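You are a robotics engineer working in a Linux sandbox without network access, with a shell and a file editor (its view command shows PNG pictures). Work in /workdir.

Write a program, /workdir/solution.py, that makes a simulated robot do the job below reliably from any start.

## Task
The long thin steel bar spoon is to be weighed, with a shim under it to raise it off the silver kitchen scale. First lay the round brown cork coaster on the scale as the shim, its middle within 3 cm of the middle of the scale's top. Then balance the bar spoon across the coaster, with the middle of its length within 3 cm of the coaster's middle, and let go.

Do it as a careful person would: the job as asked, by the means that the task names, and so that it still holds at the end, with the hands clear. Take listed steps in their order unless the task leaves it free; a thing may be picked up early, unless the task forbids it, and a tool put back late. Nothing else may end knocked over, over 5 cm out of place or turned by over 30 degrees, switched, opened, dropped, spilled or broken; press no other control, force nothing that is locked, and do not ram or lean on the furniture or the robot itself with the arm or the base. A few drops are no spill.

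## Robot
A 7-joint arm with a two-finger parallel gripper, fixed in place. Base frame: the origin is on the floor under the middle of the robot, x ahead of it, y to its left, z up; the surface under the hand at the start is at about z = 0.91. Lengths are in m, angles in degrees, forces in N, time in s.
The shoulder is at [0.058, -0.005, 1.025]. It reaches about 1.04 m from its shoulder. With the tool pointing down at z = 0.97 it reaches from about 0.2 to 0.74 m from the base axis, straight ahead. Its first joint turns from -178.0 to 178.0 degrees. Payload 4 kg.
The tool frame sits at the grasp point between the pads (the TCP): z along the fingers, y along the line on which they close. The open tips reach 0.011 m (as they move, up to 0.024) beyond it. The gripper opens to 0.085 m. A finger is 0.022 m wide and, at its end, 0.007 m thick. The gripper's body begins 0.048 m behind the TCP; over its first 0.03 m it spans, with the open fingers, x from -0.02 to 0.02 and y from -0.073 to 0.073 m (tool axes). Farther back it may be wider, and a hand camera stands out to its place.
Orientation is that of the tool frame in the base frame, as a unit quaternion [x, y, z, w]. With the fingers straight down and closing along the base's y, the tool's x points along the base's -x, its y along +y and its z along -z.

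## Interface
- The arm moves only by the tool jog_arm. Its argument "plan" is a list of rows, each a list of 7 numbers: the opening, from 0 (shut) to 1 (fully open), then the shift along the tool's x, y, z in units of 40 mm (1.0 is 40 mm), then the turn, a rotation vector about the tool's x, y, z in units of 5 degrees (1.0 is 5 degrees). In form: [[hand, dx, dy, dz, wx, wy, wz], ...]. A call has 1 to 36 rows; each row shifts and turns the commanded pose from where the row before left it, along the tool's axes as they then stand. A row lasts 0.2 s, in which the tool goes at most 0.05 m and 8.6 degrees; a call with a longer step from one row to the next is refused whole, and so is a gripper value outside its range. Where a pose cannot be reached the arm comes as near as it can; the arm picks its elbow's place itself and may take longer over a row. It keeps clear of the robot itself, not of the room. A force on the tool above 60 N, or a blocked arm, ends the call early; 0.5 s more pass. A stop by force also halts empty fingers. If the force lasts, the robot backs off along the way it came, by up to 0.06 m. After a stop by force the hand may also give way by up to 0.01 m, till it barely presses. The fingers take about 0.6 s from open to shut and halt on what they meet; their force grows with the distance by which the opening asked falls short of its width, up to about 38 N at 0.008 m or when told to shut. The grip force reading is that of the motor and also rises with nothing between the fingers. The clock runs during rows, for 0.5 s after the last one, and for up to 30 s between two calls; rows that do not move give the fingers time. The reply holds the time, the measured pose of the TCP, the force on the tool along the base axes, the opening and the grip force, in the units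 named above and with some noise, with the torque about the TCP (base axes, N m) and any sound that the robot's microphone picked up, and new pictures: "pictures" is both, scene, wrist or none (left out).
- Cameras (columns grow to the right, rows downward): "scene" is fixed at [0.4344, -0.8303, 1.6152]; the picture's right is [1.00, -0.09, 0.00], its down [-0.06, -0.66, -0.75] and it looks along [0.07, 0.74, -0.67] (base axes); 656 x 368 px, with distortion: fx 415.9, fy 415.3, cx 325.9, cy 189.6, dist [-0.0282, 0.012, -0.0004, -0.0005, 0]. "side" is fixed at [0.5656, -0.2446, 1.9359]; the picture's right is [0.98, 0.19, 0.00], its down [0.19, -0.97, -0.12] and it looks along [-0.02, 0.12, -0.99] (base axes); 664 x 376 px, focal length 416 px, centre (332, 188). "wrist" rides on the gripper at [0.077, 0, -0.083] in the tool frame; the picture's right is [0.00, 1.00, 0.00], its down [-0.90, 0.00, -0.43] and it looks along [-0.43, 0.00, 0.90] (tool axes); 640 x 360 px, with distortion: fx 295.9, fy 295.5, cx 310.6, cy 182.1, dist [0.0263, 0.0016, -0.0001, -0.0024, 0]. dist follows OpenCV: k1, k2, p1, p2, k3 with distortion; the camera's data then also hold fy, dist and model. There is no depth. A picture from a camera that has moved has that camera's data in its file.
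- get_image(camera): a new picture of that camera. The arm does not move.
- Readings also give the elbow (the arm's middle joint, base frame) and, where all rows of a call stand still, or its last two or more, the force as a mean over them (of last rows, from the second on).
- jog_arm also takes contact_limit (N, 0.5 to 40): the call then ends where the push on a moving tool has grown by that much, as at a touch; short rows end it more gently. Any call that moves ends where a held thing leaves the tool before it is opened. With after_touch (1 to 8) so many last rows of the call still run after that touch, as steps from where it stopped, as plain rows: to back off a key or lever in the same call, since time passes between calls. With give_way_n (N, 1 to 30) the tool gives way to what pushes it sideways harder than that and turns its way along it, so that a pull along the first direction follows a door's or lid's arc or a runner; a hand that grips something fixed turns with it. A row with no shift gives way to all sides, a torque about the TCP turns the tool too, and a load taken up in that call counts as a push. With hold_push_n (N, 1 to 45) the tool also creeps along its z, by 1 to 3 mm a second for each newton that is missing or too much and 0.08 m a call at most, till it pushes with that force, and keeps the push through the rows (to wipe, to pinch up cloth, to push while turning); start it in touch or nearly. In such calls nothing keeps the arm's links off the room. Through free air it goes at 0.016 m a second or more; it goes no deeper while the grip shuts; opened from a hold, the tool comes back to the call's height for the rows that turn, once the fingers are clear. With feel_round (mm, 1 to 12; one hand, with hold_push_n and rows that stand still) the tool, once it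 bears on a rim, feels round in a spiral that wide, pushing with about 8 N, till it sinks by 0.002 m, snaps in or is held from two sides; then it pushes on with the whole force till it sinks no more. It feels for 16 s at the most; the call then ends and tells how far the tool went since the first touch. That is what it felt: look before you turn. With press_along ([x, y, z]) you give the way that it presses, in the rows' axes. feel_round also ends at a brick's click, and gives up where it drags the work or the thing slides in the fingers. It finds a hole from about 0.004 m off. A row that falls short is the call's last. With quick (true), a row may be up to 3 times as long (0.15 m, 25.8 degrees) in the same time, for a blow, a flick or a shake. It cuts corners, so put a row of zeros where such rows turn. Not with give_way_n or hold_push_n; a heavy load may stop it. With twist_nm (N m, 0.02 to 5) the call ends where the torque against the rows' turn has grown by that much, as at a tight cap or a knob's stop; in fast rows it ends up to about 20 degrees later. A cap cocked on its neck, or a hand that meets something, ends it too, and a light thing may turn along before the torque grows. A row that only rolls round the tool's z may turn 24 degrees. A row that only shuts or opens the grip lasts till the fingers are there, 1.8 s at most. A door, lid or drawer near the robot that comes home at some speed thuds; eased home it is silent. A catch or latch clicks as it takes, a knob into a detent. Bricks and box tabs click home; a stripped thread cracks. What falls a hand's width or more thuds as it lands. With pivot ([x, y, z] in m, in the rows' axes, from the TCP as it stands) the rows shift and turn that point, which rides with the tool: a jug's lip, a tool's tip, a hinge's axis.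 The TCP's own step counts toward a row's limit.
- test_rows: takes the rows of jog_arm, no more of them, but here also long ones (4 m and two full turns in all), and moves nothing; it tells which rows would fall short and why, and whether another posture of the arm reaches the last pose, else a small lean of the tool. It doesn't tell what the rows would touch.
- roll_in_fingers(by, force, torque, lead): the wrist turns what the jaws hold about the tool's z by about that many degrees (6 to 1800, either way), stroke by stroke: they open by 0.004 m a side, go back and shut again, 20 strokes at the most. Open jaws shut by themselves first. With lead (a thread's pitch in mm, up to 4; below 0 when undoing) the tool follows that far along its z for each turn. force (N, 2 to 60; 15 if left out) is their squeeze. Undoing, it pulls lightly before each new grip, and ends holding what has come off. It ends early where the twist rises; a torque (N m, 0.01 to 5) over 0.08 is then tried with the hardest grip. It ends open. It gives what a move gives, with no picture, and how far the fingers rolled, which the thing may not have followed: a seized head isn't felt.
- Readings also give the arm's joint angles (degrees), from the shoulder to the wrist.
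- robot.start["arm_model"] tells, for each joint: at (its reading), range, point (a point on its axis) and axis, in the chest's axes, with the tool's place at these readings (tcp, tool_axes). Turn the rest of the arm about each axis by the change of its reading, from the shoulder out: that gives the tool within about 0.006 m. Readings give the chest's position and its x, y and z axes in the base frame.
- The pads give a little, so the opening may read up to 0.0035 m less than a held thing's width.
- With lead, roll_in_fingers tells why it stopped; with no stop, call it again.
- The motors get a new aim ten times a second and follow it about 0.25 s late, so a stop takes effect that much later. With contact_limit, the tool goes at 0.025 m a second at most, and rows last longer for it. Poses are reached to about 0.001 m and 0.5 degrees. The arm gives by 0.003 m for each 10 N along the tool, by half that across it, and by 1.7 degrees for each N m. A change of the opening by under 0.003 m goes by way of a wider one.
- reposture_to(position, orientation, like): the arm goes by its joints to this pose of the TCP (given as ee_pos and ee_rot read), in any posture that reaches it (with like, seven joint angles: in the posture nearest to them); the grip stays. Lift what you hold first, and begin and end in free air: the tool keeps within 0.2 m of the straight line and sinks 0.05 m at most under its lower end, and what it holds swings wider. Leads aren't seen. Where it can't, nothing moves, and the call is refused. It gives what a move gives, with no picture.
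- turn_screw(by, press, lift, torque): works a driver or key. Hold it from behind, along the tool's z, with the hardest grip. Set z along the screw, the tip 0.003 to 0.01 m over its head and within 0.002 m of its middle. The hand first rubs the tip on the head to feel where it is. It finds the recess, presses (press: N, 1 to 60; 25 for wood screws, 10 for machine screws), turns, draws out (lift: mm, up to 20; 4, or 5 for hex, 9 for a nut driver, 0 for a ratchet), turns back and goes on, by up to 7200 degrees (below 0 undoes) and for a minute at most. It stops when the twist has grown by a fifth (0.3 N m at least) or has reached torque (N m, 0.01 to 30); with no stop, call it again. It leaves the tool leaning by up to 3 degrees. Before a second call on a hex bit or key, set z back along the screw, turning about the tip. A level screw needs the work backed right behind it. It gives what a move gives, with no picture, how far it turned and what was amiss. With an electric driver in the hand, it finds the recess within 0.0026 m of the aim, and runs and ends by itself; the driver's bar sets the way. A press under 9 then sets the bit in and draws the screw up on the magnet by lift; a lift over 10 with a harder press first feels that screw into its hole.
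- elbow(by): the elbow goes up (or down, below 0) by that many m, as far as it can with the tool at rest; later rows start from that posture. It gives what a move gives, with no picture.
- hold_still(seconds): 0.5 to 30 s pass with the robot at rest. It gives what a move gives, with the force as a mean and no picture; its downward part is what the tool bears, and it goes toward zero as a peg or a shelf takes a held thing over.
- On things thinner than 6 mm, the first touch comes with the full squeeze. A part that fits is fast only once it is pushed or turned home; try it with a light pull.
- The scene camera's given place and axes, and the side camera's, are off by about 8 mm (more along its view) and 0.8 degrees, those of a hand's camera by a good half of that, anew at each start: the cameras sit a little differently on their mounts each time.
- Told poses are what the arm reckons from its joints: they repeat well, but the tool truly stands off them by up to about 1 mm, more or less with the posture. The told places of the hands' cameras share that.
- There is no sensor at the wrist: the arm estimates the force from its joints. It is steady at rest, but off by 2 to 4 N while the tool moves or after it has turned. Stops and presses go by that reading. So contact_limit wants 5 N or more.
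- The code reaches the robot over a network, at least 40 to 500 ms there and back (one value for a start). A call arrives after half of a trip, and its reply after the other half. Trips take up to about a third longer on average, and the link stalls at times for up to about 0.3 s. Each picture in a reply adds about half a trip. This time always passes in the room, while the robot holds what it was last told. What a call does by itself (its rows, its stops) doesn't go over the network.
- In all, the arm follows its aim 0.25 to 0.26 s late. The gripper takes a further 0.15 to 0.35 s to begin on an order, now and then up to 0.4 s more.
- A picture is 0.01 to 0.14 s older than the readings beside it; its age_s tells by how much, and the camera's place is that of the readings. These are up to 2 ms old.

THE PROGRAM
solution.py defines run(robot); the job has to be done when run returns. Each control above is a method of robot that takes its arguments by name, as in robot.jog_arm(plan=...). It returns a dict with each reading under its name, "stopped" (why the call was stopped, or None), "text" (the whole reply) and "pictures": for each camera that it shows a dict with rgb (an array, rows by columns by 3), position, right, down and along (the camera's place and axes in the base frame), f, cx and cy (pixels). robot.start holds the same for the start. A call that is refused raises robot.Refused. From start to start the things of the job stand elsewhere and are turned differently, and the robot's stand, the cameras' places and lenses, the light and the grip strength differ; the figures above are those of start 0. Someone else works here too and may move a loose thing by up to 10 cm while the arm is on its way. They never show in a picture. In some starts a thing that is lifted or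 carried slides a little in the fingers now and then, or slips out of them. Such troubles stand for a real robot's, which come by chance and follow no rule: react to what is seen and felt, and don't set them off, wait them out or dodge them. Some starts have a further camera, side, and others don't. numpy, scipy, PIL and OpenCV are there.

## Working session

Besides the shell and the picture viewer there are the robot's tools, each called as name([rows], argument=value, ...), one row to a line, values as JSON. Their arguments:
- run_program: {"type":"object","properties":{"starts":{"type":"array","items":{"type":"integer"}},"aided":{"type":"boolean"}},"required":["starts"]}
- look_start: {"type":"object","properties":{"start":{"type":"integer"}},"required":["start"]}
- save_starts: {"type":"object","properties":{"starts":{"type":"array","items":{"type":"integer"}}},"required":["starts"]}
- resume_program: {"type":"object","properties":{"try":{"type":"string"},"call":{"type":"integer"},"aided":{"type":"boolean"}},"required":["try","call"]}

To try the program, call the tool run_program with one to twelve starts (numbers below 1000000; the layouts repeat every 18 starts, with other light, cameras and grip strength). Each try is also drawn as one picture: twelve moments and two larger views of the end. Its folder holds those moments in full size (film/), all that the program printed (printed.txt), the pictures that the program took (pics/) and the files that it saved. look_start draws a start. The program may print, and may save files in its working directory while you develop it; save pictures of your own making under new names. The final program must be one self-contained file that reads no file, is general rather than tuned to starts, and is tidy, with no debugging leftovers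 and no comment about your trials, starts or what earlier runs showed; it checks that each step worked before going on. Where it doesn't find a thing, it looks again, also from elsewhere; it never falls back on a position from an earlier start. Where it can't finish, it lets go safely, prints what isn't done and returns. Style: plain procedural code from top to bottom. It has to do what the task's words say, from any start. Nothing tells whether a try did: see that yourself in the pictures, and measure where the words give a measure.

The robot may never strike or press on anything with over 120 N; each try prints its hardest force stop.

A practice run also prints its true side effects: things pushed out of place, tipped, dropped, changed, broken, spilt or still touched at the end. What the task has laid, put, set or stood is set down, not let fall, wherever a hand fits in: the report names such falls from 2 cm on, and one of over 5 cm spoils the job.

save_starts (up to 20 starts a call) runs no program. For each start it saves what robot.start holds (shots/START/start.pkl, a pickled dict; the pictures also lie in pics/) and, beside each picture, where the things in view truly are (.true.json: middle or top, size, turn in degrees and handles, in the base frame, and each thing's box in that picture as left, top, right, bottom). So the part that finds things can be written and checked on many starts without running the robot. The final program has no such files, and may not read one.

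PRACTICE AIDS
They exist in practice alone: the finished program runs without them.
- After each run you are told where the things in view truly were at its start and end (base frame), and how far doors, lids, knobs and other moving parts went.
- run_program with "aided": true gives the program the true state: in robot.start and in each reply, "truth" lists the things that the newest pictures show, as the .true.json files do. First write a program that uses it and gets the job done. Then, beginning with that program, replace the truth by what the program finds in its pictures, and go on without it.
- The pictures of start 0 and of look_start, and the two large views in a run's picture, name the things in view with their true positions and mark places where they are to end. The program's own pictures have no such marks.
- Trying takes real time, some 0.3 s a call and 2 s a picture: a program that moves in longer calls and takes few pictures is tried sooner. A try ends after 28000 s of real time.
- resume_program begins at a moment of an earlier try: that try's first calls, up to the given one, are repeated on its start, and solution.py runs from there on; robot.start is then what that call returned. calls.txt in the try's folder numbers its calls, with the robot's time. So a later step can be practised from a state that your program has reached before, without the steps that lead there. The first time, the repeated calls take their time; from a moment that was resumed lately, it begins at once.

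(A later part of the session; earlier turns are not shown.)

```bash
cd /workdir/dev && cat p0_debug.py p1_head.py p1_camera.py p2_find.py
```

```text
import pickle, numpy as np
np.set_printoptions(precision=4, suppress=True, linewidth=200)
DEBUG, SHOTS, ARM = [], [], []
def fmt(v):
    if isinstance(v, (tuple, list)): return '(' + ' '.join(fmt(x) for x in v) + ')'
    return f'{v:.4g}' if isinstance(v, (float, np.floating)) else str(v)
def LOG(*a): print(*map(fmt, a), file=open('log.txt', 'a'))
def REPORT(arm, found):
    T = {t['name'].split()[-1]: t for t in arm['reply'].get('truth', [])}
    for name, place in found.items():
        D = sorted([d for d in DEBUG if d[0] == name], key=lambda d: -d[1])
        t = T.get(name)
        err = None if place is None or t is None else ((place[:2] - t['centre'][:2]) * 1000).round(1)
        LOG(f"[{len(SHOTS)-1}] t={arm['reply']['time_s']}", name, place, 'err', err, D[0][1:] if D else '', *([t['centre'], t['tilt']] if t and place is None else []))
    DEBUG.clear()
def SAVE(arm): ARM.append(arm)
"""Lay the cork coaster on the kitchen scale and balance the bar spoon across it.

The coaster is wider than the gripper opens, so it is drawn to the counter's edge and pinched where it overhangs.
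All looking is done with the hand camera. A pose is a pair of the TCP's position and the tool's axes (columns).
"""
import cv2
import numpy as np
from scipy import ndimage
from scipy.optimize import least_squares
from scipy.signal import fftconvolve
from scipy.spatial.transform import Rotation

# The room and the things in it (m).
COUNTER_Z, COUNTER_DEPTH = 0.91, 0.62
SHELF_SETBACK, SHELF_Z = 0.37, 1.375
COASTER_R, COASTER_H = 0.05, 0.006
SCALE_HALF, SCALE_CORNER, SCALE_Z = np.array([0.085, 0.11]), 0.02, COUNTER_Z + 0.018
SCALE_BUTTON = np.array([0.056, -0.085])
SPOON_HALF, SHAFT_H = 0.145, 0.003
SPOON_ENDS = ((0.1255, (0.02, 0.0124)), (-0.1365, (0.0085, 0.008)))
GLASS_R, GLASS_H = 0.032, 0.15
FRUIT_R, FRUIT_H = 0.08, 0.27
WORK_AREA, MAP_STEP = ((0.25, -0.62), (1.1, 0.38)), 0.004

# The robot.
FULL_OPEN, FINGER_HALF = 0.0853, 0.011
SHOULDER, WRIST_BACK = np.array([0.058, -0.005, 1.025]), 0.31
DOWN_POSTURE = [-18, 0, 0, 85, 0, 85, 15]
LEVEL_POSTURE = [-70, 40, 8, 128, -62, 100, -95]
UP = np.array([0, 0, 1.0])

# How the job is done.
HIGH_Z, CARRY_Z = 1.12, 0.981
TIP_GAP = 0.0025
EDGE_SEAT = 0.0145
CARRY_DIP = 35
SPOON_OPENING = 0.23
GOOD_OFFSET, MOST_OFFSET = 0.017, 0.026
SURVEY = ((0.40, -0.10, 1.19, 0, 14), (0.38, 0.10, 1.19, 20, 14), (0.50, 0.12, 1.19, 10, 28),
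          (0.58, 0.12, 1.15, 0, 46), (0.58, -0.10, 1.15, 0, 46), (0.50, -0.10, 1.19, 0, 28),
          (0.57, -0.31, 1.15, -10, 46), (0.48, -0.33, 1.19, -15, 28), (0.36, -0.30, 1.19, -30, 14))
SURVEY_SHIFTS = ((0, 0, 0), (-0.02, 0.04, -0.03), (-0.03, -0.04, 0.02))


class Trouble(Exception):
    """A step did not work."""


def heading(degrees):
    a = np.radians(degrees)
    return np.stack([np.cos(a), np.sin(a)], -1)


def bearing(way):
    return np.degrees(np.arctan2(way[..., 1], way[..., 0]))


def length(way):
    return np.linalg.norm(way, axis=-1)


def at_height(xy, z):
    xy = np.asarray(xy, float)
    return np.concatenate([xy, np.broadcast_to(z, xy.shape[:-1])[..., None]], -1)


# ---------------------------------------------------------------- the hand camera

def camera_of(shot, mount):
    """Place and axes (right, down, along) of a shot's camera, with the mount's error taken out."""
    axes = shot["axes"]
    return shot["position"] + axes @ mount[:3], axes @ cv2.Rodrigues(mount[3:])[0]


def project(shot, points):
    d = (points - shot["eye"]) @ shot["look"]
    depth = np.maximum(d[..., 2], 1e-3)
    x, y = np.clip(d[..., 0] / depth, -2, 2), np.clip(d[..., 1] / depth, -2, 2)
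    k1, k2, p1, p2, k3 = shot["dist"]
    r2 = x * x + y * y
    gain = np.maximum(1 + r2 * (k1 + r2 * (k2 + r2 * k3)), 0.7)
    u = x * gain + 2 * p1 * x * y + p2 * (r2 + 2 * x * x)
    v = y * gain + p1 * (r2 + 2 * y * y) + 2 * p2 * x * y
    return (shot["f"] * u + shot["cx"]).astype(np.float32), (shot["fy"] * v + shot["cy"]).astype(np.float32)


def make_shot(reply, mount):
    """The wrist picture of a reply, with a mask of the pixels that the fingers leave free."""
    pic = reply["pictures"]["wrist"]
    shot = {"rgb": np.asarray(pic["rgb"], np.float32), "position": np.array(pic["position"], float),
            "axes": Rotation.from_matrix(np.column_stack([pic["right"], pic["down"], pic["along"]])).as_matrix(),
            "f": pic["f"], "fy": pic.get("fy", pic["f"]), "cx": pic["cx"], "cy": pic["cy"],
            "dist": np.array(pic.get("dist", np.zeros(5)), float)}
    shot["eye"], shot["look"] = camera_of(shot, mount)
    tcp, axes = np.array(reply["ee_pos"]), Rotation.from_quat(reply["ee_rot"]).as_matrix()
    gap, tip = reply["width"] / 2, tip_reach(reply["width"])
    hidden = np.zeros(shot["rgb"].shape[:2], np.uint8)
    for side in (-1, 1):
        pad = [(x, side * y, z) for x in (-0.011, 0.011) for y in (gap, gap + 0.008) for z in (tip, tip - 0.04)]
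        link = [(x, side * y, z) for x in (-0.018, 0.018)
                for y, z in ((gap, tip - 0.036), (gap + 0.03, tip - 0.04), (0.07, tip - 0.075), (0.0, -0.06))]
        for part in (pad, link):
            corners = np.column_stack(project(shot, tcp + np.array(part) @ axes.T))
            cv2.fillConvexPoly(hidden, cv2.convexHull(corners.astype(np.int32)), 1)
    margin = 21 if mount.any() else 45
    shot["free"] = (cv2.dilate(hidden, np.ones((margin, margin), np.uint8)) == 0).astype(np.float32)
    return shot


def tip_reach(width):
    """How far the finger tips stand beyond the TCP at this opening."""
    return np.sqrt(0.0572 ** 2 - (width / 2 - 0.0056) ** 2) - 0.0329


def sample(shot, points):
    """The picture's values at a 2-d array of points in the room, and which of them it shows."""
    u, v = project(shot, points)
    values = cv2.remap(shot["rgb"], u, v, cv2.INTER_LINEAR, borderMode=cv2.BORDER_REPLICATE)
    return values, cv2.remap(shot["free"], u, v, cv2.INTER_LINEAR) > 0.99


def grid(low, high, step):
    return np.stack(np.meshgrid(np.arange(low[0], high[0], step), np.arange(low[1], high[1], step), indexing="ij"), -1)


def blur(image, sigma):
    return cv2.GaussianBlur(image.astype(np.float32), (0, 0), sigma)


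def speckle(rgb):
    """The fine grain of a picture, free of shading."""
    grey = np.log(rgb.mean(-1) + 25)
    return blur(grey, 0.7) - blur(grey, 3)


def fit_mount(shots):
    """The camera's offset on the hand: the one that makes the counter's grain agree between views."""
    step, half, reach = 0.0015, 14, 14
    cells = grid(*WORK_AREA, step)
    views = [sample(shot, at_height(cells, COUNTER_Z)) for shot in shots]
    grains = [speckle(rgb) for rgb, _ in views]
    wide = half + reach
    inner = [cv2.erode(seen.astype(np.uint8), np.ones((2 * half + 9,) * 2, np.uint8)) for _, seen in views]
    pairs = []
    for a in range(len(shots)):
        for b in range(a):
            here, there = [], []
            for i in range(wide, cells.shape[0] - wide, 20):
                for j in range(wide, cells.shape[1] - wide, 20):
                    if not (inner[a][i, j] and inner[b][i, j]):
                        continue
                    fit = cv2.matchTemplate(grains[b][i - wide:i + wide + 1, j - wide:j + wide + 1],
                                            grains[a][i - half:i + half + 1, j - half:j + half + 1], cv2.TM_CCOEFF_NORMED)
                    u, v = np.unravel_index(fit.argmax(), fit.shape)
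                    if fit[u, v] < 0.55 or not (0 < u < 2 * reach and 0 < v < 2 * reach) or (fit > 0.7 * fit[u, v]).sum() > 14:
                        continue
                    shift = np.array([u + peak_offset(fit[u - 1:u + 2, v]), v + peak_offset(fit[u, v - 1:v + 2])]) - reach
                    here.append(cells[i, j])
                    there.append(cells[i, j] + shift * step)
            if here:
                pairs.append([(shots[k], (at_height(xy, COUNTER_Z) - shots[k]["eye"]) @ shots[k]["look"])
                              for k, xy in ((a, here), (b, there))])

    def on_counter(shot, rays, mount):
        eye, look = camera_of(shot, mount)
        rays = rays @ look.T
        return eye[:2] + rays[:, :2] * (COUNTER_Z - eye[2]) / rays[:, 2:]

    def misfit(mount):
        gaps = [(on_counter(*a, mount) - on_counter(*b, mount)).ravel() / 0.0007 for a, b in pairs]
        return np.concatenate(gaps + [mount / np.repeat([0.005, 0.008], 3)])

    mount = least_squares(misfit, np.full(6, 1e-5), loss="soft_l1", x_scale=0.005).x
    return least_squares(misfit, mount, loss="cauchy", x_scale=0.005).x


def peak_offset(three):
    return 0.5 * (three[0] - three[2]) / min(three[0] - 2 * three[1] + three[2], -1e-9)


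# ---------------------------------------------------------------- finding things

def top_views(shots, cells, z):
    """The shots as seen from straight above on a level plane; those that miss the area are left out."""
    views = [sample(shot, at_height(cells, z)) for shot in shots]
    return [(rgb, seen) for rgb, seen in views if seen.any()] or views[:1]


def shrink(mask, radius):
    return cv2.erode(mask.astype(np.uint8), disc(radius), borderValue=1) > 0


def disc(radius):
    size = 2 * int(round(radius)) + 1
    return cv2.getStructuringElement(cv2.MORPH_ELLIPSE, (size, size))


def blend(values, weights):
    """Mean over the views that show each place."""
    return sum(v * w for v, w in zip(values, weights)) / np.maximum(sum(np.float32(w) for w in weights), 1e-6)


def around(xy, reach):
    return np.asarray(xy) - reach, np.asarray(xy) + reach


def best_cells(score, count, apart):
    """The highest peaks of a map."""
    score, peaks = score.copy(), []
    for _ in range(count):
        i, j = np.unravel_index(score.argmax(), score.shape)
        peaks.append((i, j))
        score[max(i - apart, 0):i + apart + 1, max(j - apart, 0):j + apart + 1] = -np.inf
    return peaks


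def outline_steps(shots, points, normals, z, reach, step=0.0005):
    """How strongly the colour changes across an outline, for each of its points and each offset."""
    offsets = np.arange(-reach, reach + step / 2, step)
    places = at_height(points[:, None] + normals[:, None] * offsets[:, None], z)
    changes, seens = [], []
    for shot in shots:
        rgb, seen = sample(shot, places)
        slope = ndimage.gaussian_filter1d(np.log(rgb + 25), 0.0009 / step, axis=1, order=1) * 0.001 / step
        changes.append(np.linalg.norm(ndimage.uniform_filter1d(slope, 3, axis=0), axis=-1))
        seens.append(ndimage.minimum_filter(seen, (3, 9)))
    return offsets, blend(changes, seens), np.any(seens, 0)


def snap_outline(shots, outline, place, z, reaches):
    """Moves an outline (x, y, turn) onto the edges in the pictures.

    Returns the place, the share of the outline that is in view and the share of that which lies on an edge."""
    place = np.array(place, float)
    for reach in reaches:
        turn = Rotation.from_euler("z", place[2], degrees=True).as_matrix()[:2, :2]
        arms, normals = outline[0] @ turn.T, outline[1] @ turn.T
        offsets, change, seen = outline_steps(shots, place[:2] + arms, normals, z, reach)
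        usable = seen.all(1)
        found = usable & (change.max(1) > 0.03)
        if found.sum() < 8:
            return place, usable.mean(), 0.0
        gaps = offsets[change.argmax(1)]
        lever = np.column_stack([normals, arms[:, 0] * normals[:, 1] - arms[:, 1] * normals[:, 0]])
        move = least_squares(lambda m: np.append((lever @ m - gaps)[found], [0.1, 0.1, 0.01] * m), np.zeros(3),
                             loss="cauchy", f_scale=reach / 5).x
        place += [move[0], move[1], np.degrees(move[2])]
    return place, usable.mean(), (found & (np.abs(lever @ move - gaps) < 0.0018)).sum() / usable.sum()


def coaster_outline():
    normals = heading(np.arange(0, 360, 3))
    return COASTER_R * normals, normals


def scale_outline():
    """Points along the four straight sides of the scale's top, side by side, and their normals."""
    points, normals = [], []
    for k in range(4):
        out, along = heading(90 * k), heading(90 * k + 90)
        span = np.linspace(-1, 1, 40) * (SCALE_HALF[1 - k % 2] - SCALE_CORNER)
        points.append(out * SCALE_HALF[k % 2] + span[:, None] * along)
        normals.append(np.tile(out, (40, 1)))
    return np.vstack(points), np.vstack(normals)


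def scale_distance(scale, xy):
    """Signed distance from the rim of the scale's top."""
    local = (xy - scale[:2]) @ np.column_stack([heading(scale[2]), heading(scale[2] + 90)])
    over = np.abs(local) - (SCALE_HALF - SCALE_CORNER)
    return np.linalg.norm(np.maximum(over, 0), axis=-1) + np.minimum(over.max(-1), 0) - SCALE_CORNER


def corkiness(rgb):
    """Near 1 where the picture is orange-brown and finely mottled in every direction."""
    red, green, blue = np.moveaxis(blur(rgb, 1.5) + 1, -1, 0)
    hue = (green - blue) / np.maximum(red - blue, 1)
    colour = np.clip(((red - blue) / red - 0.2) / 0.15, 0, 1) * np.clip((0.85 - hue) / 0.12, 0, 1) * (hue > 0.2)
    grey = blur(np.log(rgb[..., 1:].mean(-1) + 25), 0.7)
    mottle = np.min([cv2.medianBlur(blur(np.abs(grey - cv2.blur(grey, way)), 1), 5) for way in ((1, 5), (5, 1))], 0)
    return colour * np.clip((red - blue - 22) / 28, 0, 1) * np.clip(mottle / 0.009 - 0.3, 0.1, 1)


def find_coaster(shots, room, area=WORK_AREA, least_in_view=0.45):
    """The middle of the coaster, on the counter, leaning on the scale or on top of it; None if it doesn't show."""
    cells = grid(*area, 0.002)
    radius = length(grid((-0.064, -0.064), (0.065, 0.065), 0.002))
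    on_counter = cells[..., 0] > edge_x(room["edge"], cells[..., 1]) - 0.005
    best = (0, None)
    for share in (0, 0.5, 1):
        z = COUNTER_Z + share * (SCALE_Z - COUNTER_Z) + COASTER_H
        views = top_views(shots, cells, z)
        seen = np.any([s for _, s in views], 0)
        cork = blend([corkiness(rgb) for rgb, _ in views], [s for _, s in views])
        inner = mean_under(cork, seen, radius < COASTER_R - 0.003, min(0.15 + least_in_view, 0.5))
        outer = mean_under(cork, seen, (radius > COASTER_R + 0.003) & (radius < 0.064), 0.45)
        for cell in best_cells((inner - outer) * on_counter, 4, 20):
            place, in_view, on_edge = snap_outline(shots, coaster_outline(), [*cells[cell], 0], z, (0.012, 0.006, 0.004))
            quality = on_edge * (inner[cell] - outer[cell] / 2)
            rim = scale_distance(room["scale"], place[:2])
            rank = quality - 0.4 * abs(share - np.interp(rim, [0, 0.005, COASTER_R - 0.005, COASTER_R], [1, 0.5, 0.5, 0]))
            if in_view > least_in_view and quality > 0.55 + max(0.4 - in_view, 0) / 2 and rank > best[0]:
                best = (rank, place[:2])
            DEBUG.append(('coaster', round(rank, 2), place[:2].round(4), round(z, 3), round(inner[cell], 2), round(outer[cell], 2), round(in_view, 2), round(on_edge, 2)))
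    return best[1]


def mean_under(image, seen, kernel, least):
    """Mean of a map under a kernel laid on each cell; less than that share in view counts against it."""
    total, count = (cv2.filter2D(np.float32(m), -1, np.float32(kernel), borderType=cv2.BORDER_CONSTANT)
                    for m in (image * seen, seen))
    return total / np.maximum(count, least * kernel.sum())


def find_scale(shots, area=WORK_AREA):
    """The middle of the scale's top and the direction of its short axis, or None."""
    cells = grid(*area, 0.0015)
    views = top_views(shots, cells, SCALE_Z)
    seens = [shrink(s, 3) for _, s in views]
    smooth = blend([np.clip(2 - blur(np.abs(speckle(rgb)), 1.5) / 0.013, 0, 1) for rgb, _ in views], seens)
    smooth, seen, cells = blur(smooth, 1)[::2, ::2], np.any(seens, 0)[::2, ::2], cells[::2, ::2]
    patch = grid((-0.15, -0.15), (0.151, 0.151), 0.003)
    turns, scores = np.arange(0, 180, 4), []
    for turn in turns:
        distance = scale_distance(np.array([0, 0, turn]), patch)
        inside = mean_under(smooth, seen, (distance < -0.01) & (distance > -0.026), 0.6)
        rim = mean_under(1 - smooth, seen, np.abs(distance) < 0.005, 0.6)
        scores.append(inside * rim * rim)
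    best = (0, None)
    score, turn = np.max(scores, 0), turns[np.argmax(scores, 0)]
    for cell in best_cells(score, 4, 12):
        place, in_view, on_edge = snap_outline(shots, scale_outline(), [*cells[cell], turn[cell]], SCALE_Z,
                                               (0.009, 0.005, 0.004))
        if score[cell] > 0.45 and in_view > 0.8 and on_edge > 0.75 and score[cell] * on_edge > best[0]:
            best = (score[cell] * on_edge, place)
        DEBUG.append(('scale', round(score[cell] * on_edge, 2), place.round(4), round(score[cell], 2), round(in_view, 2), round(on_edge, 2)))
    return best[1]
```

```bash
cd /workdir/dev && cat p2b_spoon.py p2c_room.py
```

```text
def thin_line(grey, step):
    """Up to 1 where a thin light or dark line with like sides runs down the picture."""
    middle = cv2.blur(grey, (1, 2 * int(0.008 / step) + 1))
    left, right = (middle - np.roll(middle, side * int(round(0.0042 / step)), 1) for side in (-1, 1))
    line = np.maximum(np.minimum(left, right), -0.9 * np.maximum(left, right))
    return np.clip(line / 0.35, 0, 1)


def mean_picture(shots, cells, z):
    views = top_views(shots, cells, z)
    rgb = blend([rgb for rgb, _ in views], [seen[..., None] for _, seen in views])
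    return np.log(np.float32(rgb) + 25), np.any([seen for _, seen in views], 0)


def oval_profile(edges, local, middle, half_axes):
    """How well the edges follow an oval, for each shift of it along the strip; both hold doubled angles."""
    scaled = (local - [middle, 0]) / half_axes
    weight = np.exp(-((length(scaled) - 1) * half_axes[1] / 0.0013) ** 2)
    weight *= (np.abs(local[..., 1]) > 0.004) | (np.abs(local[..., 0]) > abs(middle))
    kernel = (weight * np.exp(-2j * np.radians(bearing(scaled / half_axes))))[::-1] / weight.sum()
    fits = [fftconvolve(np.roll(edges, aside, 1), kernel, "same", axes=0).real.sum(1) for aside in range(-2, 3)]
    return ndimage.uniform_filter1d(ndimage.maximum_filter1d(np.max(fits, 0), 5), 3)


def spoon_along(shots, z, middle, turn):
    """Fits the spoon to a rough line: the quality of the fit, and its middle with the direction of its bowl."""
    local = grid((-0.24, -0.016), (0.2405, 0.0165), 0.001)
    along, across = local[:, 0, 0], local[0, :, 1]
    rows = np.flatnonzero(np.abs(along) < 0.11)[::3]
    for reach in (0.008, 0.002, 0):
        picture, seen = mean_picture(shots, middle + local @ np.array([heading(turn), heading(turn + 90)]), z)
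        line = thin_line(blur(picture.mean(-1), 0.8), 0.001) * seen
        shifts = grid((-reach, -reach), (reach + 1e-4, reach + 1e-4), 0.0004).reshape(-1, 2)
        columns = (shifts.mean(1, keepdims=True) + np.diff(shifts) * along[rows] / 0.22 - across[0]) / 0.001
        near, far = shifts[ndimage.map_coordinates(blur(line, 1), [rows + 0 * columns, columns], order=1).sum(1).argmax()]
        middle, turn = middle + (near + far) / 2 * heading(turn + 90), turn + np.degrees((far - near) / 0.22)
    sides = picture[:, 1:6].mean(1) - picture[:, -6:-1].mean(1)
    alike = np.clip(1.15 - length(ndimage.uniform_filter1d(sides, 15, axis=0)), 0, 1)
    line, shown = line[:, np.abs(across) < 0.0015].max(1), seen[:, len(across) // 2]
    slopes = np.gradient(blur(picture, 1), axis=(0, 1))
    edges = ((slopes[0] + 1j * slopes[1]) ** 2).mean(-1)
    edges *= seen / (np.abs(edges) + 0.0025)

    def stretch(profile, way, low, high):
        kernel = 1.0 * ((way * along >= low) & (way * along <= high))
        return np.correlate(profile * shown, kernel, "same") / np.maximum(np.correlate(shown, kernel, "same"), kernel.sum() / 2)

    best = (-1, None)
    for way in (1, -1):
        shaft = stretch(line * alike, way, -0.12, 0.1)
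        beyond = stretch(line, way, -0.175, -0.15) + stretch(line, way, 0.15, 0.175)
        bowl, knob = (oval_profile(edges, local, way * place, half_axes) for place, half_axes in SPOON_ENDS)
        ends = (2 * bowl + knob) / 3
        quality = np.maximum(shaft - 0.4 * beyond, 0) * ends
        k = quality.argmax()
        if quality[k] > best[0]:
            best = (quality[k], np.array([*(middle + along[k] * heading(turn)), turn + 90 - 90 * way]), shaft[k], beyond[k], ends[k])
    DEBUG.append(('spoon', round(best[0], 2), best[1].round(3), z, *np.round(best[2:], 2)))
    return best[:2]


def long_lines(shots, z, area):
    """The middles and directions of the clearest thin lines about as long as the spoon's shaft."""
    step = 0.002
    cells = grid(*area, step)
    picture, seen = mean_picture(shots, cells, z)
    layers = np.dstack([picture.mean(-1), np.float32(shrink(seen, 3))])
    size = int(np.hypot(*seen.shape))
    centre = (np.array(seen.shape) - 1) / 2
    lines = []
    for turn in np.arange(0, 180, 2):
        axes = np.array([heading(turn), heading(turn + 90)]).T
        warp = np.column_stack([axes[::-1, ::-1], (centre - axes @ [size / 2, size / 2])[::-1]])
        turned = cv2.warpAffine(layers, warp, (size, size), flags=cv2.INTER_LINEAR | cv2.WARP_INVERSE_MAP)
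        line = cv2.dilate(thin_line(turned[..., 0], step) * turned[..., 1], np.ones((1, 2), np.uint8))
        short, long = (cv2.blur(line, (1, int(span / step))) * span for span in (0.23, 0.4))
        score = short - 0.7 * (long - short)
        for cell in best_cells(score, 3, 10):
            lines.append((score[cell], cells[0, 0] + step * (centre + axes @ (np.array(cell) - size / 2)), turn))
    chosen = []
    for _, middle, turn in sorted(lines, key=lambda line: -line[0]):
        if len(chosen) < 6 and all(length(middle - other) > 0.06 for other, _ in chosen):
            chosen.append((middle, turn))
    return chosen


def floor_under(room, xy):
    """The height of the counter, the scale or the coaster on it at each place."""
    top = SCALE_Z + COASTER_H * (length(xy - room["coaster"]) < COASTER_R)
    return np.where(scale_distance(room["scale"], xy) < -0.002, top, COUNTER_Z)


def resting_height(room, spoon):
    """The height of the shaft's middle where it rests on the highest things under its two halves."""
    along = np.linspace(-SPOON_HALF, SPOON_HALF, 30)
    tops = floor_under(room, spoon[:2] + np.outer(along, heading(spoon[2])))
    before, after = along[:15, None], along[15:]
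    return ((tops[:15, None] * after - tops[15:] * before) / (after - before)).max() + SHAFT_H


def refit_spoon(shots, spoon, reach):
    """The spoon fitted anew, if it shows at least faintly within reach of this place; else None."""
    quality, fit = spoon_along(shots, spoon[3], spoon[:2], spoon[2])
    return np.append(fit, spoon[3]) if quality > 0.07 and length(fit[:2] - spoon[:2]) < reach else None


def find_spoon(shots, room, area):
    """The middle of the spoon's length, the direction of its bowl and the height of its shaft, or None."""
    unmoved = refit_spoon(shots, room["spoon"], 0.012) if "spoon" in room else None
    if unmoved is not None:
        return unmoved
    fits = []
    for z in np.linspace(COUNTER_Z, SCALE_Z + COASTER_H, 4) + SHAFT_H:
        _, spoon = max((spoon_along(shots, z, *line) for line in long_lines(shots, z, area)), key=lambda fit: fit[0])
        quality, spoon = spoon_along(shots, z, spoon[:2], spoon[2])
        fits.append((quality, np.append(spoon, z)))
    quality, spoon = max(fits, key=lambda fit: fit[0])
    eye = np.mean([shot["eye"] for shot in shots], 0)
    for _ in range(2):
        z = resting_height(room, spoon)
        spoon[:2] += (eye[:2] - spoon[:2]) * (z - spoon[3]) / (eye[2] - spoon[3])
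        spoon[3] = z
    return refit_spoon(shots, spoon, 0.025) if quality > 0.15 else None


def find_edge(shots):
    """The counter's front edge as x = a + b y: where the grain that all views agree on begins."""
    step = 0.0015
    cells = grid((0.22, -0.3), (0.62, 0.2), step)
    views = top_views(shots, cells, COUNTER_Z)
    grains, seens = [speckle(rgb) for rgb, _ in views], [shrink(seen, 3) for _, seen in views]
    agree, paired = np.zeros(cells.shape[:2]), np.zeros(cells.shape[:2])
    for a in range(len(views)):
        for b in range(a):
            both = seens[a] & seens[b]
            agree += both * blur(grains[a] * grains[b], 2) / (blur(grains[a] ** 2 + grains[b] ** 2, 2) / 2 + 0.001)
            paired += both
    profile = ndimage.uniform_filter1d(agree.sum(1) / (paired.sum(1) + 20), 15)
    rough = cells[8 + np.argmax(profile[16:] - profile[:-16]), 0, 0]
    return snap_edge(shots, np.array([rough + 0.003, 0.0]), -0.05, 0.25, (0.012, 0.005))


def snap_edge(shots, edge, y, half, reaches):
    """The edge, fitted anew to the pictures along a stretch about y; None if it doesn't show there."""
    span = np.linspace(-half, half, 120)
    outline = np.column_stack([0 * span, span]), np.tile([1.0, 0.0], (len(span), 1))
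    place, in_view, on_edge = snap_outline(shots, outline, [edge_x(edge, y), y, -np.degrees(edge[1])], COUNTER_Z, reaches)
    slope = -np.radians(place[2])
    DEBUG.append(('edge', round(in_view, 2), round(on_edge, 2)))
    return np.array([place[0] - slope * place[1], slope]) if in_view > 0.3 and on_edge > 0.5 else None


def edge_x(edge, y):
    return edge[0] + edge[1] * y


def map_fittings(shots, edge, coaster, scale):
    """A map of the distance from whatever is lighter than the dark stone, such as the sink's rim."""
    cells = grid(*WORK_AREA, MAP_STEP)
    views = top_views(shots, cells, COUNTER_Z)
    darkest = np.min([np.where(seen, blur(rgb.mean(-1), 1), 0) + 999 * ~seen for rgb, seen in views], 0)
    inside = cells[..., 0] - edge_x(edge, cells[..., 1])
    stone = np.median(darkest[(inside > 0) & (inside < 0.5) & (np.abs(cells[..., 1] + 0.1) < 0.2)])
    light = (darkest > 2.8 * stone) & (inside > 0.07)
    light &= (length(cells - coaster) > COASTER_R + 0.01) & (scale_distance(scale, cells) > 0.01)
    labels, _ = ndimage.label(light)
    large = light & (np.bincount(labels.ravel())[labels] * MAP_STEP ** 2 > 0.003)
    return (ndimage.distance_transform_edt(~large) - ndimage.distance_transform_edt(large)) * MAP_STEP


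def upright_edges(shot, places):
    """How clearly an upright line as tall as the glass shows at each place, and whether the place is in view."""
    foot, above = shot["eye"][:2], shot["eye"][2] - COUNTER_Z
    turns, spans = np.arange(-180, 180, 0.25), np.arange(np.log(0.04), np.log(2), 0.01)
    rgb, seen = sample(shot, at_height(foot + np.exp(spans)[:, None, None] * heading(turns), COUNTER_Z))
    slopes = [np.abs(ndimage.gaussian_filter(np.log(rgb.mean(-1) + 25), (5, 1.3), order=order)) for order in ((0, 1), (1, 0))]
    edges = np.clip(cv2.dilate(slopes[0] - 2 * slopes[1], np.ones((1, 3), np.uint8)) / 0.05, 0, 1) * seen
    length = int(np.log(above / (above - GLASS_H)) / 0.01)
    total, count = (cv2.blur(np.float32(image), (1, length), anchor=(0, 0)) for image in (edges, seen))
    way = places - foot
    column = np.float32((np.degrees(np.arctan2(way[..., 1], way[..., 0])) + 180) / 0.25)
    row = np.float32((np.log(np.linalg.norm(way, axis=-1) + 1e-6) - spans[0]) / 0.01)
    total, count = (cv2.remap(image, column, row, cv2.INTER_LINEAR) for image in (total, count))
    return total / np.maximum(count, 0.3), count > 0.3


def find_glass(shots, edge):
    """Where the clear tall glass stands, found by its two walls; None if there is none."""
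    cells = grid((edge[0] + 0.04, -0.55), (edge[0] + COUNTER_DEPTH - 0.04, 0.3), 0.003)
    scores, seens = [], []
    for shot in shots:
        way = cells - shot["eye"][:2]
        across = way[..., ::-1] * [-1, 1] / np.linalg.norm(way, axis=-1, keepdims=True)
        offsets = (-GLASS_R + 0.004, GLASS_R - 0.004, -GLASS_R - 0.01, GLASS_R + 0.01)
        edges, seen = (np.split(image, 4) for image in upright_edges(shot, np.vstack([cells + k * across for k in offsets])))
        scores.append(np.sqrt(edges[0] * edges[1]) - (edges[2] + edges[3]) / 4)
        seens.append(seen[0] & seen[1])
    score = blur(sum(s * w for s, w in zip(scores, seens)) / (np.sum(seens, 0) + 1.5), 1)
    cell, other = best_cells(score, 2, 25)
    DEBUG.append(('glass', cells[cell].round(3), round(score[cell], 2), cells[other].round(3), round(score[other], 2)))
    return cells[cell] if score[cell] > 0.2 else None


def find_fruit(shots, edge):
    """Where the yellow pineapple stands; None if there is none."""
    cells = grid((edge[0] + 0.04, -0.6), (edge[0] + COUNTER_DEPTH, 0.35), 0.005)
    score = 0
    for height in (0.03, 0.06, 0.09, 0.12):
        views = top_views(shots, cells, COUNTER_Z + height)
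        yellows = []
        for rgb, seen in views:
            red, green, blue = np.moveaxis(blur(rgb, 1) + 1, -1, 0)
            yellows.append(seen * (green > 1.9 * blue) * (green > 0.7 * red) * (green > 60))
        score += blur(np.sum(yellows, 0) / (np.sum([seen for _, seen in views], 0) + 0.7), 5) / 4
    cell, other = best_cells(score, 2, 30)
    DEBUG.append(('fruit', cells[cell].round(3), round(score[cell], 2), cells[other].round(3), round(score[other], 2)))
    return cells[cell] if score[cell] > 0.4 else None
```

```bash
cd /workdir/dev && cat p3_plan.py
```

```text
# ---------------------------------------------------------------- poses, and room for them

def pointing_down(yaw, lean):
    """Tool axes with the fingers down, their tips leaning toward yaw, and the camera on that side."""
    out, down = np.sin(np.radians(lean)), np.cos(np.radians(lean))
    x, z = at_height(down * heading(yaw), out), at_height(out * heading(yaw), -down)
    return np.stack([x, np.cross(z, x), z], -1)


def pointing_level(yaw, dip):
    """Tool axes with one finger over the other, pointing toward yaw and down by dip; the camera is on the left."""
    x = at_height(heading(yaw + 90), 0)
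    z = at_height(np.cos(np.radians(dip)) * heading(yaw), -np.sin(np.radians(dip)))
    return np.stack([x, np.cross(z, x), z], -1)


def shifted(pose, by):
    return pose[0] + by, pose[1]


def between(start, end, shares):
    """Poses on the straight way from one pose to another."""
    turn = Rotation.from_matrix(start[1].T @ end[1]).as_rotvec()
    return start[0] + np.outer(shares, end[0] - start[0]), start[1] @ Rotation.from_rotvec(np.outer(shares, turn)).as_matrix()


def hand_balls(width):
    """The hand and wrist as balls (x, y, z, radius) in the tool's frame."""
    gap, tip = width / 2, tip_reach(width)
    knuckle = 0.04 + 0.28 * gap
    half = [(-0.006, gap + 0.0035, tip - 0.005, 0.005), (0.006, gap + 0.0035, tip - 0.005, 0.005),
            (0, gap + 0.004, tip - 0.022, 0.011), (0, knuckle, tip - 0.06, 0.021), (0, knuckle, -0.075, 0.021),
            (0.055, 0.03, -0.148, 0.03)]
    middle = [(0, 0, -0.075, 0.035), (-0.03, 0, -0.098, 0.028), (0.078, 0, -0.093, 0.023), (0, 0, -0.125, 0.043),
              (0, 0, -0.18, 0.043), (0, 0, -0.24, 0.048), (0, 0, -WRIST_BACK, 0.055)]
    return np.array(half + [(x, -y, z, r) for x, y, z, r in half] + middle)


def fittings_distance(room, xy):
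    cell = np.moveaxis((xy - WORK_AREA[0]) / MAP_STEP, -1, 0)
    return ndimage.map_coordinates(room["fittings"], cell, order=1, mode="nearest")


def footprints(room, xy, skip):
    """For each thing on the counter, the level distance from it and the height of its top."""
    prints = [(fittings_distance(room, xy), COUNTER_Z + 0.006)]
    prints += [(length(xy - middle) - radius - 0.006, COUNTER_Z + height) for middle, radius, height in room["posts"]]
    scale, spoon = room["scale"], room["spoon"]
    if "scale" not in skip:
        prints.append((scale_distance(scale, xy), SCALE_Z))
    button = SCALE_BUTTON @ np.array([heading(scale[2]), heading(scale[2] + 90)])
    prints.append((np.minimum(length(xy - scale[:2] - button), length(xy - scale[:2] + button)) - 0.01, SCALE_Z + 0.003))
    if "spoon" not in skip:
        along, across = (xy - spoon[:2]) @ heading(spoon[2]), (xy - spoon[:2]) @ heading(spoon[2] + 90)
        shaft = np.hypot(np.maximum(np.abs(along) - SPOON_HALF, 0), across) - 0.003
        ends = np.minimum(np.hypot(along - 0.126, across) - 0.015, np.hypot(along + 0.136, across) - 0.009)
        prints.append((np.minimum(shaft, ends), spoon[3] + 0.005))
    return prints


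def wrist_reach(pose):
    return length(pose[0] - WRIST_BACK * pose[1][..., 2] - SHOULDER)


def clearance(room, pose, balls, skip=()):
    """For each pose, the least gap between the balls and the room; the slack in the arm's reach counts as one."""
    points = pose[0][..., None, :] + balls[:, :3] @ np.swapaxes(pose[1], -1, -2)
    xy, z = points[..., :2], points[..., 2]
    inside = xy[..., 0] - edge_x(room["edge"], xy[..., 1])
    sides = [(distance, z - top) for distance, top in footprints(room, xy, skip)]
    sides += [(SHELF_SETBACK - inside, SHELF_Z - z), (COUNTER_DEPTH - inside, 0 * z)]
    gaps = [np.hypot(np.maximum(a, 0), np.maximum(b, 0)) + np.minimum(np.maximum(a, b), 0) for a, b in sides]
    reach = wrist_reach(pose)
    return np.minimum((np.min(gaps, 0) - balls[:, 3]).min(-1), np.minimum(0.705 - reach, reach - 0.265))


def crowding(gap):
    """The cost of a gap: none from 25 mm on, 1 at a touch and steeply more beyond."""
    return np.maximum(1 - gap / 0.025, 0) ** 3 + 1000 * np.maximum(-gap, 0)


def pose_above(room, pose, balls, skip=()):
    """A pose above all but the tallest things from which the hand gets straight down to this one."""
    low = shifted(pose, 0.03 * UP)
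    options = [(at_height(pose[0][:2] - [back, 0], HIGH_Z), pose[1]) for back in (0, 0.04, 0.08, 0.12, 0.16)]
    costs = [crowding(clearance(room, between(low, high, np.linspace(0, 1, 10)), balls, skip)).sum() for high in options]
    return options[np.argmin(costs + 0.01 * np.arange(len(options)))]


def cradle_pose(centre, floor, back, lean, width):
    """The pose in which both finger tips touch the coaster's rim from the direction back."""
    axes = pointing_down(back, lean)
    behind = np.sqrt(COASTER_R ** 2 - width ** 2 / 4) + (COASTER_H - TIP_GAP) * np.tan(np.radians(lean))
    corner = at_height(centre + behind * heading(back), floor + TIP_GAP)
    position = corner - axes @ [-FINGER_HALF, 0, tip_reach(width)]
    return position, np.where((np.abs(back) > 95)[..., None, None], axes * [-1, -1, 1], axes)


def pull_costs(room, starts, ends, floor=COUNTER_Z, width=FULL_OPEN, skip=()):
    """For each straight pull of the coaster, its cost and the best lean of the hand."""
    span, back = length(starts - ends), bearing(starts - ends)[:, None]
    centres = starts[:, None] + np.linspace(0, 1, 12)[:, None] * (ends - starts)[:, None]
    rim = np.min([distance for distance, top in footprints(room, centres, skip) if top > floor], 0) - COASTER_R
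    seat = centres[..., 0] - edge_x(room["edge"], centres[..., 1])
    cost = span * (0.3 + 4 * (crowding(rim) + 2000 * np.maximum(EDGE_SEAT - 0.002 - seat[:, 1:].min(1, keepdims=True), 0)).mean(1))
    centres[:, 0] += 0.015 * heading(back[:, 0])
    leans, hand = np.array([0, 18, 32]), []
    for lean in leans:
        tight = crowding(clearance(room, cradle_pose(centres, floor, back, lean, width), hand_balls(width), skip))
        hand.append(4 * span * tight.mean(1) + 0.3 * tight[:, 0] + 0.002 * lean)
    return cost + np.min(hand, 0) + 0.001 * np.maximum(np.abs(back[:, 0]) - 45, 0), leans[np.argmin(hand, 0)]


def pinch_pose(room, centre, yaw):
    """The pose that has the overhanging part of the coaster between the pads, just clear of the counter's edge."""
    axes = pointing_level(yaw, 0)
    depth = centre[0] - edge_x(room["edge"], centre[1]) + 0.004 + FINGER_HALF * np.sin(np.radians(yaw))
    tip = at_height(centre - depth * np.array([1, np.tan(np.radians(0.55 * yaw))]), COUNTER_Z + COASTER_H / 2)
    return tip - tip_reach(0) * axes[:, 2], axes


def plan_pinch(room, centre):
    """The cost of pinching the coaster at this place on the edge, and the best direction to come from."""
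    options = []
    for yaw in range(25, 60, 5):
        pose = pinch_pose(room, centre, yaw)
        poses = pose[0] - np.outer([0, 0.03, 0.06], pose[1][:, 2]), pose[1]
        gap = min(clearance(room, poses, hand_balls(0.03)).min(), 0.51 - wrist_reach(pose), wrist_reach(pose) - 0.275)
        options.append((0.5 * crowding(gap) + 0.003 * abs(yaw - 40), yaw))
    return min(options)


def plan_pull(room):
    """Where to pull the coaster next on its way to the edge, in at most two straight pulls."""
    coaster, edge = room["coaster"], room["edge"]
    goals = np.array([(edge_x(edge, y) + EDGE_SEAT, y) for y in np.arange(-0.34, 0.14, 0.01)])
    at_goal = np.array([plan_pinch(room, goal)[0] for goal in goals])
    direct = pull_costs(room, np.tile(coaster, (len(goals), 1)), goals)[0] + at_goal
    if direct.min() < 0.3:
        return goals[direct.argmin()]
    vias = grid((edge[0] + 0.03, -0.4), (coaster[0] + 0.1, 0.25), 0.02).reshape(-1, 2)
    vias = vias[length(vias - coaster) > 0.025]
    first = pull_costs(room, np.tile(coaster, (len(vias), 1)), vias)[0]
    best = (direct.min(), goals[direct.argmin()])
    for k in np.argsort(first + 0.3 * vias[:, 0])[:150]:
        cost = 0.1 + first[k] + (pull_costs(room, np.tile(vias[k], (len(goals[::2]), 1)), goals[::2])[0] + at_goal[::2]).min()
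        if cost < best[0]:
            best = (cost, vias[k])
    DEBUG.append(('pull', round(best[0], 2), round(direct.min(), 2)))
    return best[1]


def set_down_pose(middle, floor, yaw, held):
    """The pose in which the dipped coaster's far rim all but touches the floor; held is its middle in the hand."""
    axes = pointing_level(yaw, CARRY_DIP)
    far_rim = at_height(middle + (COASTER_R - 0.001) * heading(yaw), floor + 0.006)
    return far_rim - axes @ (held + [0, 0, COASTER_R]), axes


def plan_set_down(room, held):
    """The direction in which the hand is to point over the scale."""
    options = []
    for yaw in range(5, 60, 5):
        pose = set_down_pose(room["scale"][:2], SCALE_Z, yaw, held)
        gap = clearance(room, pose, hand_balls(0.025), ["scale"])
        options.append((crowding(gap) + abs(wrist_reach(pose) - 0.48), yaw))
    return min(options)[1]


def grasp_pose(spoon, yaw, lean, offset):
    """The pose with the shut finger tips on what the spoon lies on, offset from its middle toward yaw."""
    axes = pointing_down(yaw, lean)
    tip = at_height(spoon[:2] + offset * heading(yaw), spoon[3] - SHAFT_H + FINGER_HALF * np.sin(np.radians(lean)))
    return tip - tip_reach(0) * axes[:, 2], axes


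def plan_grasp(room):
    """The yaw, lean and offset with which the hand has the most room and both fingers get down beside the shaft."""
    spoon, options = room["spoon"], []
    tips = grid((-0.013, -0.02), (0.014, 0.021), 0.0065).reshape(-1, 2)
    for yaw in (spoon[2] + [0, 180] + 180) % 360 - 180:
        for offset in (0, -0.015, 0.015, -0.03, 0.03, -0.045, 0.045, -0.06, 0.06):
            under = spoon[:2] + (tips + [offset, 0]) @ np.array([heading(yaw), heading(yaw + 90)])
            cost = 5 * (floor_under(room, under).max() > spoon[3] - 0.001) + 6 * abs(offset) + max(abs(yaw) - 95, 0)
            for lean in (6, 12, 18, 24):
                pose = shifted(grasp_pose(spoon, yaw, lean, offset), 0.01 * UP)
                gap = clearance(room, pose, hand_balls(SPOON_OPENING * FULL_OPEN), ["spoon", "scale"])
                options.append((cost + crowding(gap) + 0.01 * lean, yaw, lean, offset))
    return min(options)[1:]


def with_spoon(lean, offset):
    """The balls of the hand together with those of the spoon that it holds."""
    position, axes = grasp_pose(np.array([0, 0, 0, SHAFT_H]), 0, lean, offset)
    along = np.linspace(-SPOON_HALF + 0.01, SPOON_HALF - 0.01, 14)
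    points = (at_height(np.outer(along, [1, 0]), SHAFT_H) - position) @ axes
    return np.vstack([hand_balls(0.004), np.column_stack([points, np.where(np.abs(along) > 0.1, 0.012, 0.008)])])


def plan_lay(room, goal, yaw, lean, offset):
    """The pose for laying the spoon at the goal: near the goal's direction, with room all round."""
    options = []
    for new_yaw in range(-90, 91, 5):
        pose = grasp_pose(goal, new_yaw, lean, offset)
        gap = clearance(room, shifted(pose, 0.03 * UP), with_spoon(lean, offset), ["spoon", "scale"])
        askew = abs((new_yaw - goal[2] + 90) % 180 - 90)
        slack = 25 if is_raised(goal) else 0
        options.append((crowding(gap) + 0.02 * max(askew - slack, 0) + 0.002 * abs(new_yaw - yaw), new_yaw))
    return grasp_pose(goal, min(options)[1], lean, offset)


def is_raised(spoon):
    return spoon[3] > COUNTER_Z + 2 * SHAFT_H


def plan_carry(room, start, end, balls):
    """The pose to pass through so that what the hand holds stays over the counter and clear of tall things."""
    options = []
    places = grid((room["edge"][0] + 0.08, -0.35), (0.75, 0.2), 0.05).reshape(-1, 2)
    for place in [(start[0][:2] + end[0][:2]) / 2, *places]:
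        for axes in between(start, end, [0, 0.5, 1])[1]:
            via, cost = (at_height(place, start[0][2]), axes), 0
            for a, b in ((start, via), (via, end)):
                poses = between(a, b, np.linspace(0, 1, 14))
                gaps = clearance(room, poses, balls, ["spoon", "scale"]), fittings_distance(room, poses[0][:, :2])
                cost += 3 * crowding(np.minimum(gaps[0] - 0.01, gaps[1])).mean() + length(a[0] - b[0])
            options.append((cost, via))
    return min(options, key=lambda option: option[0])[1]
```

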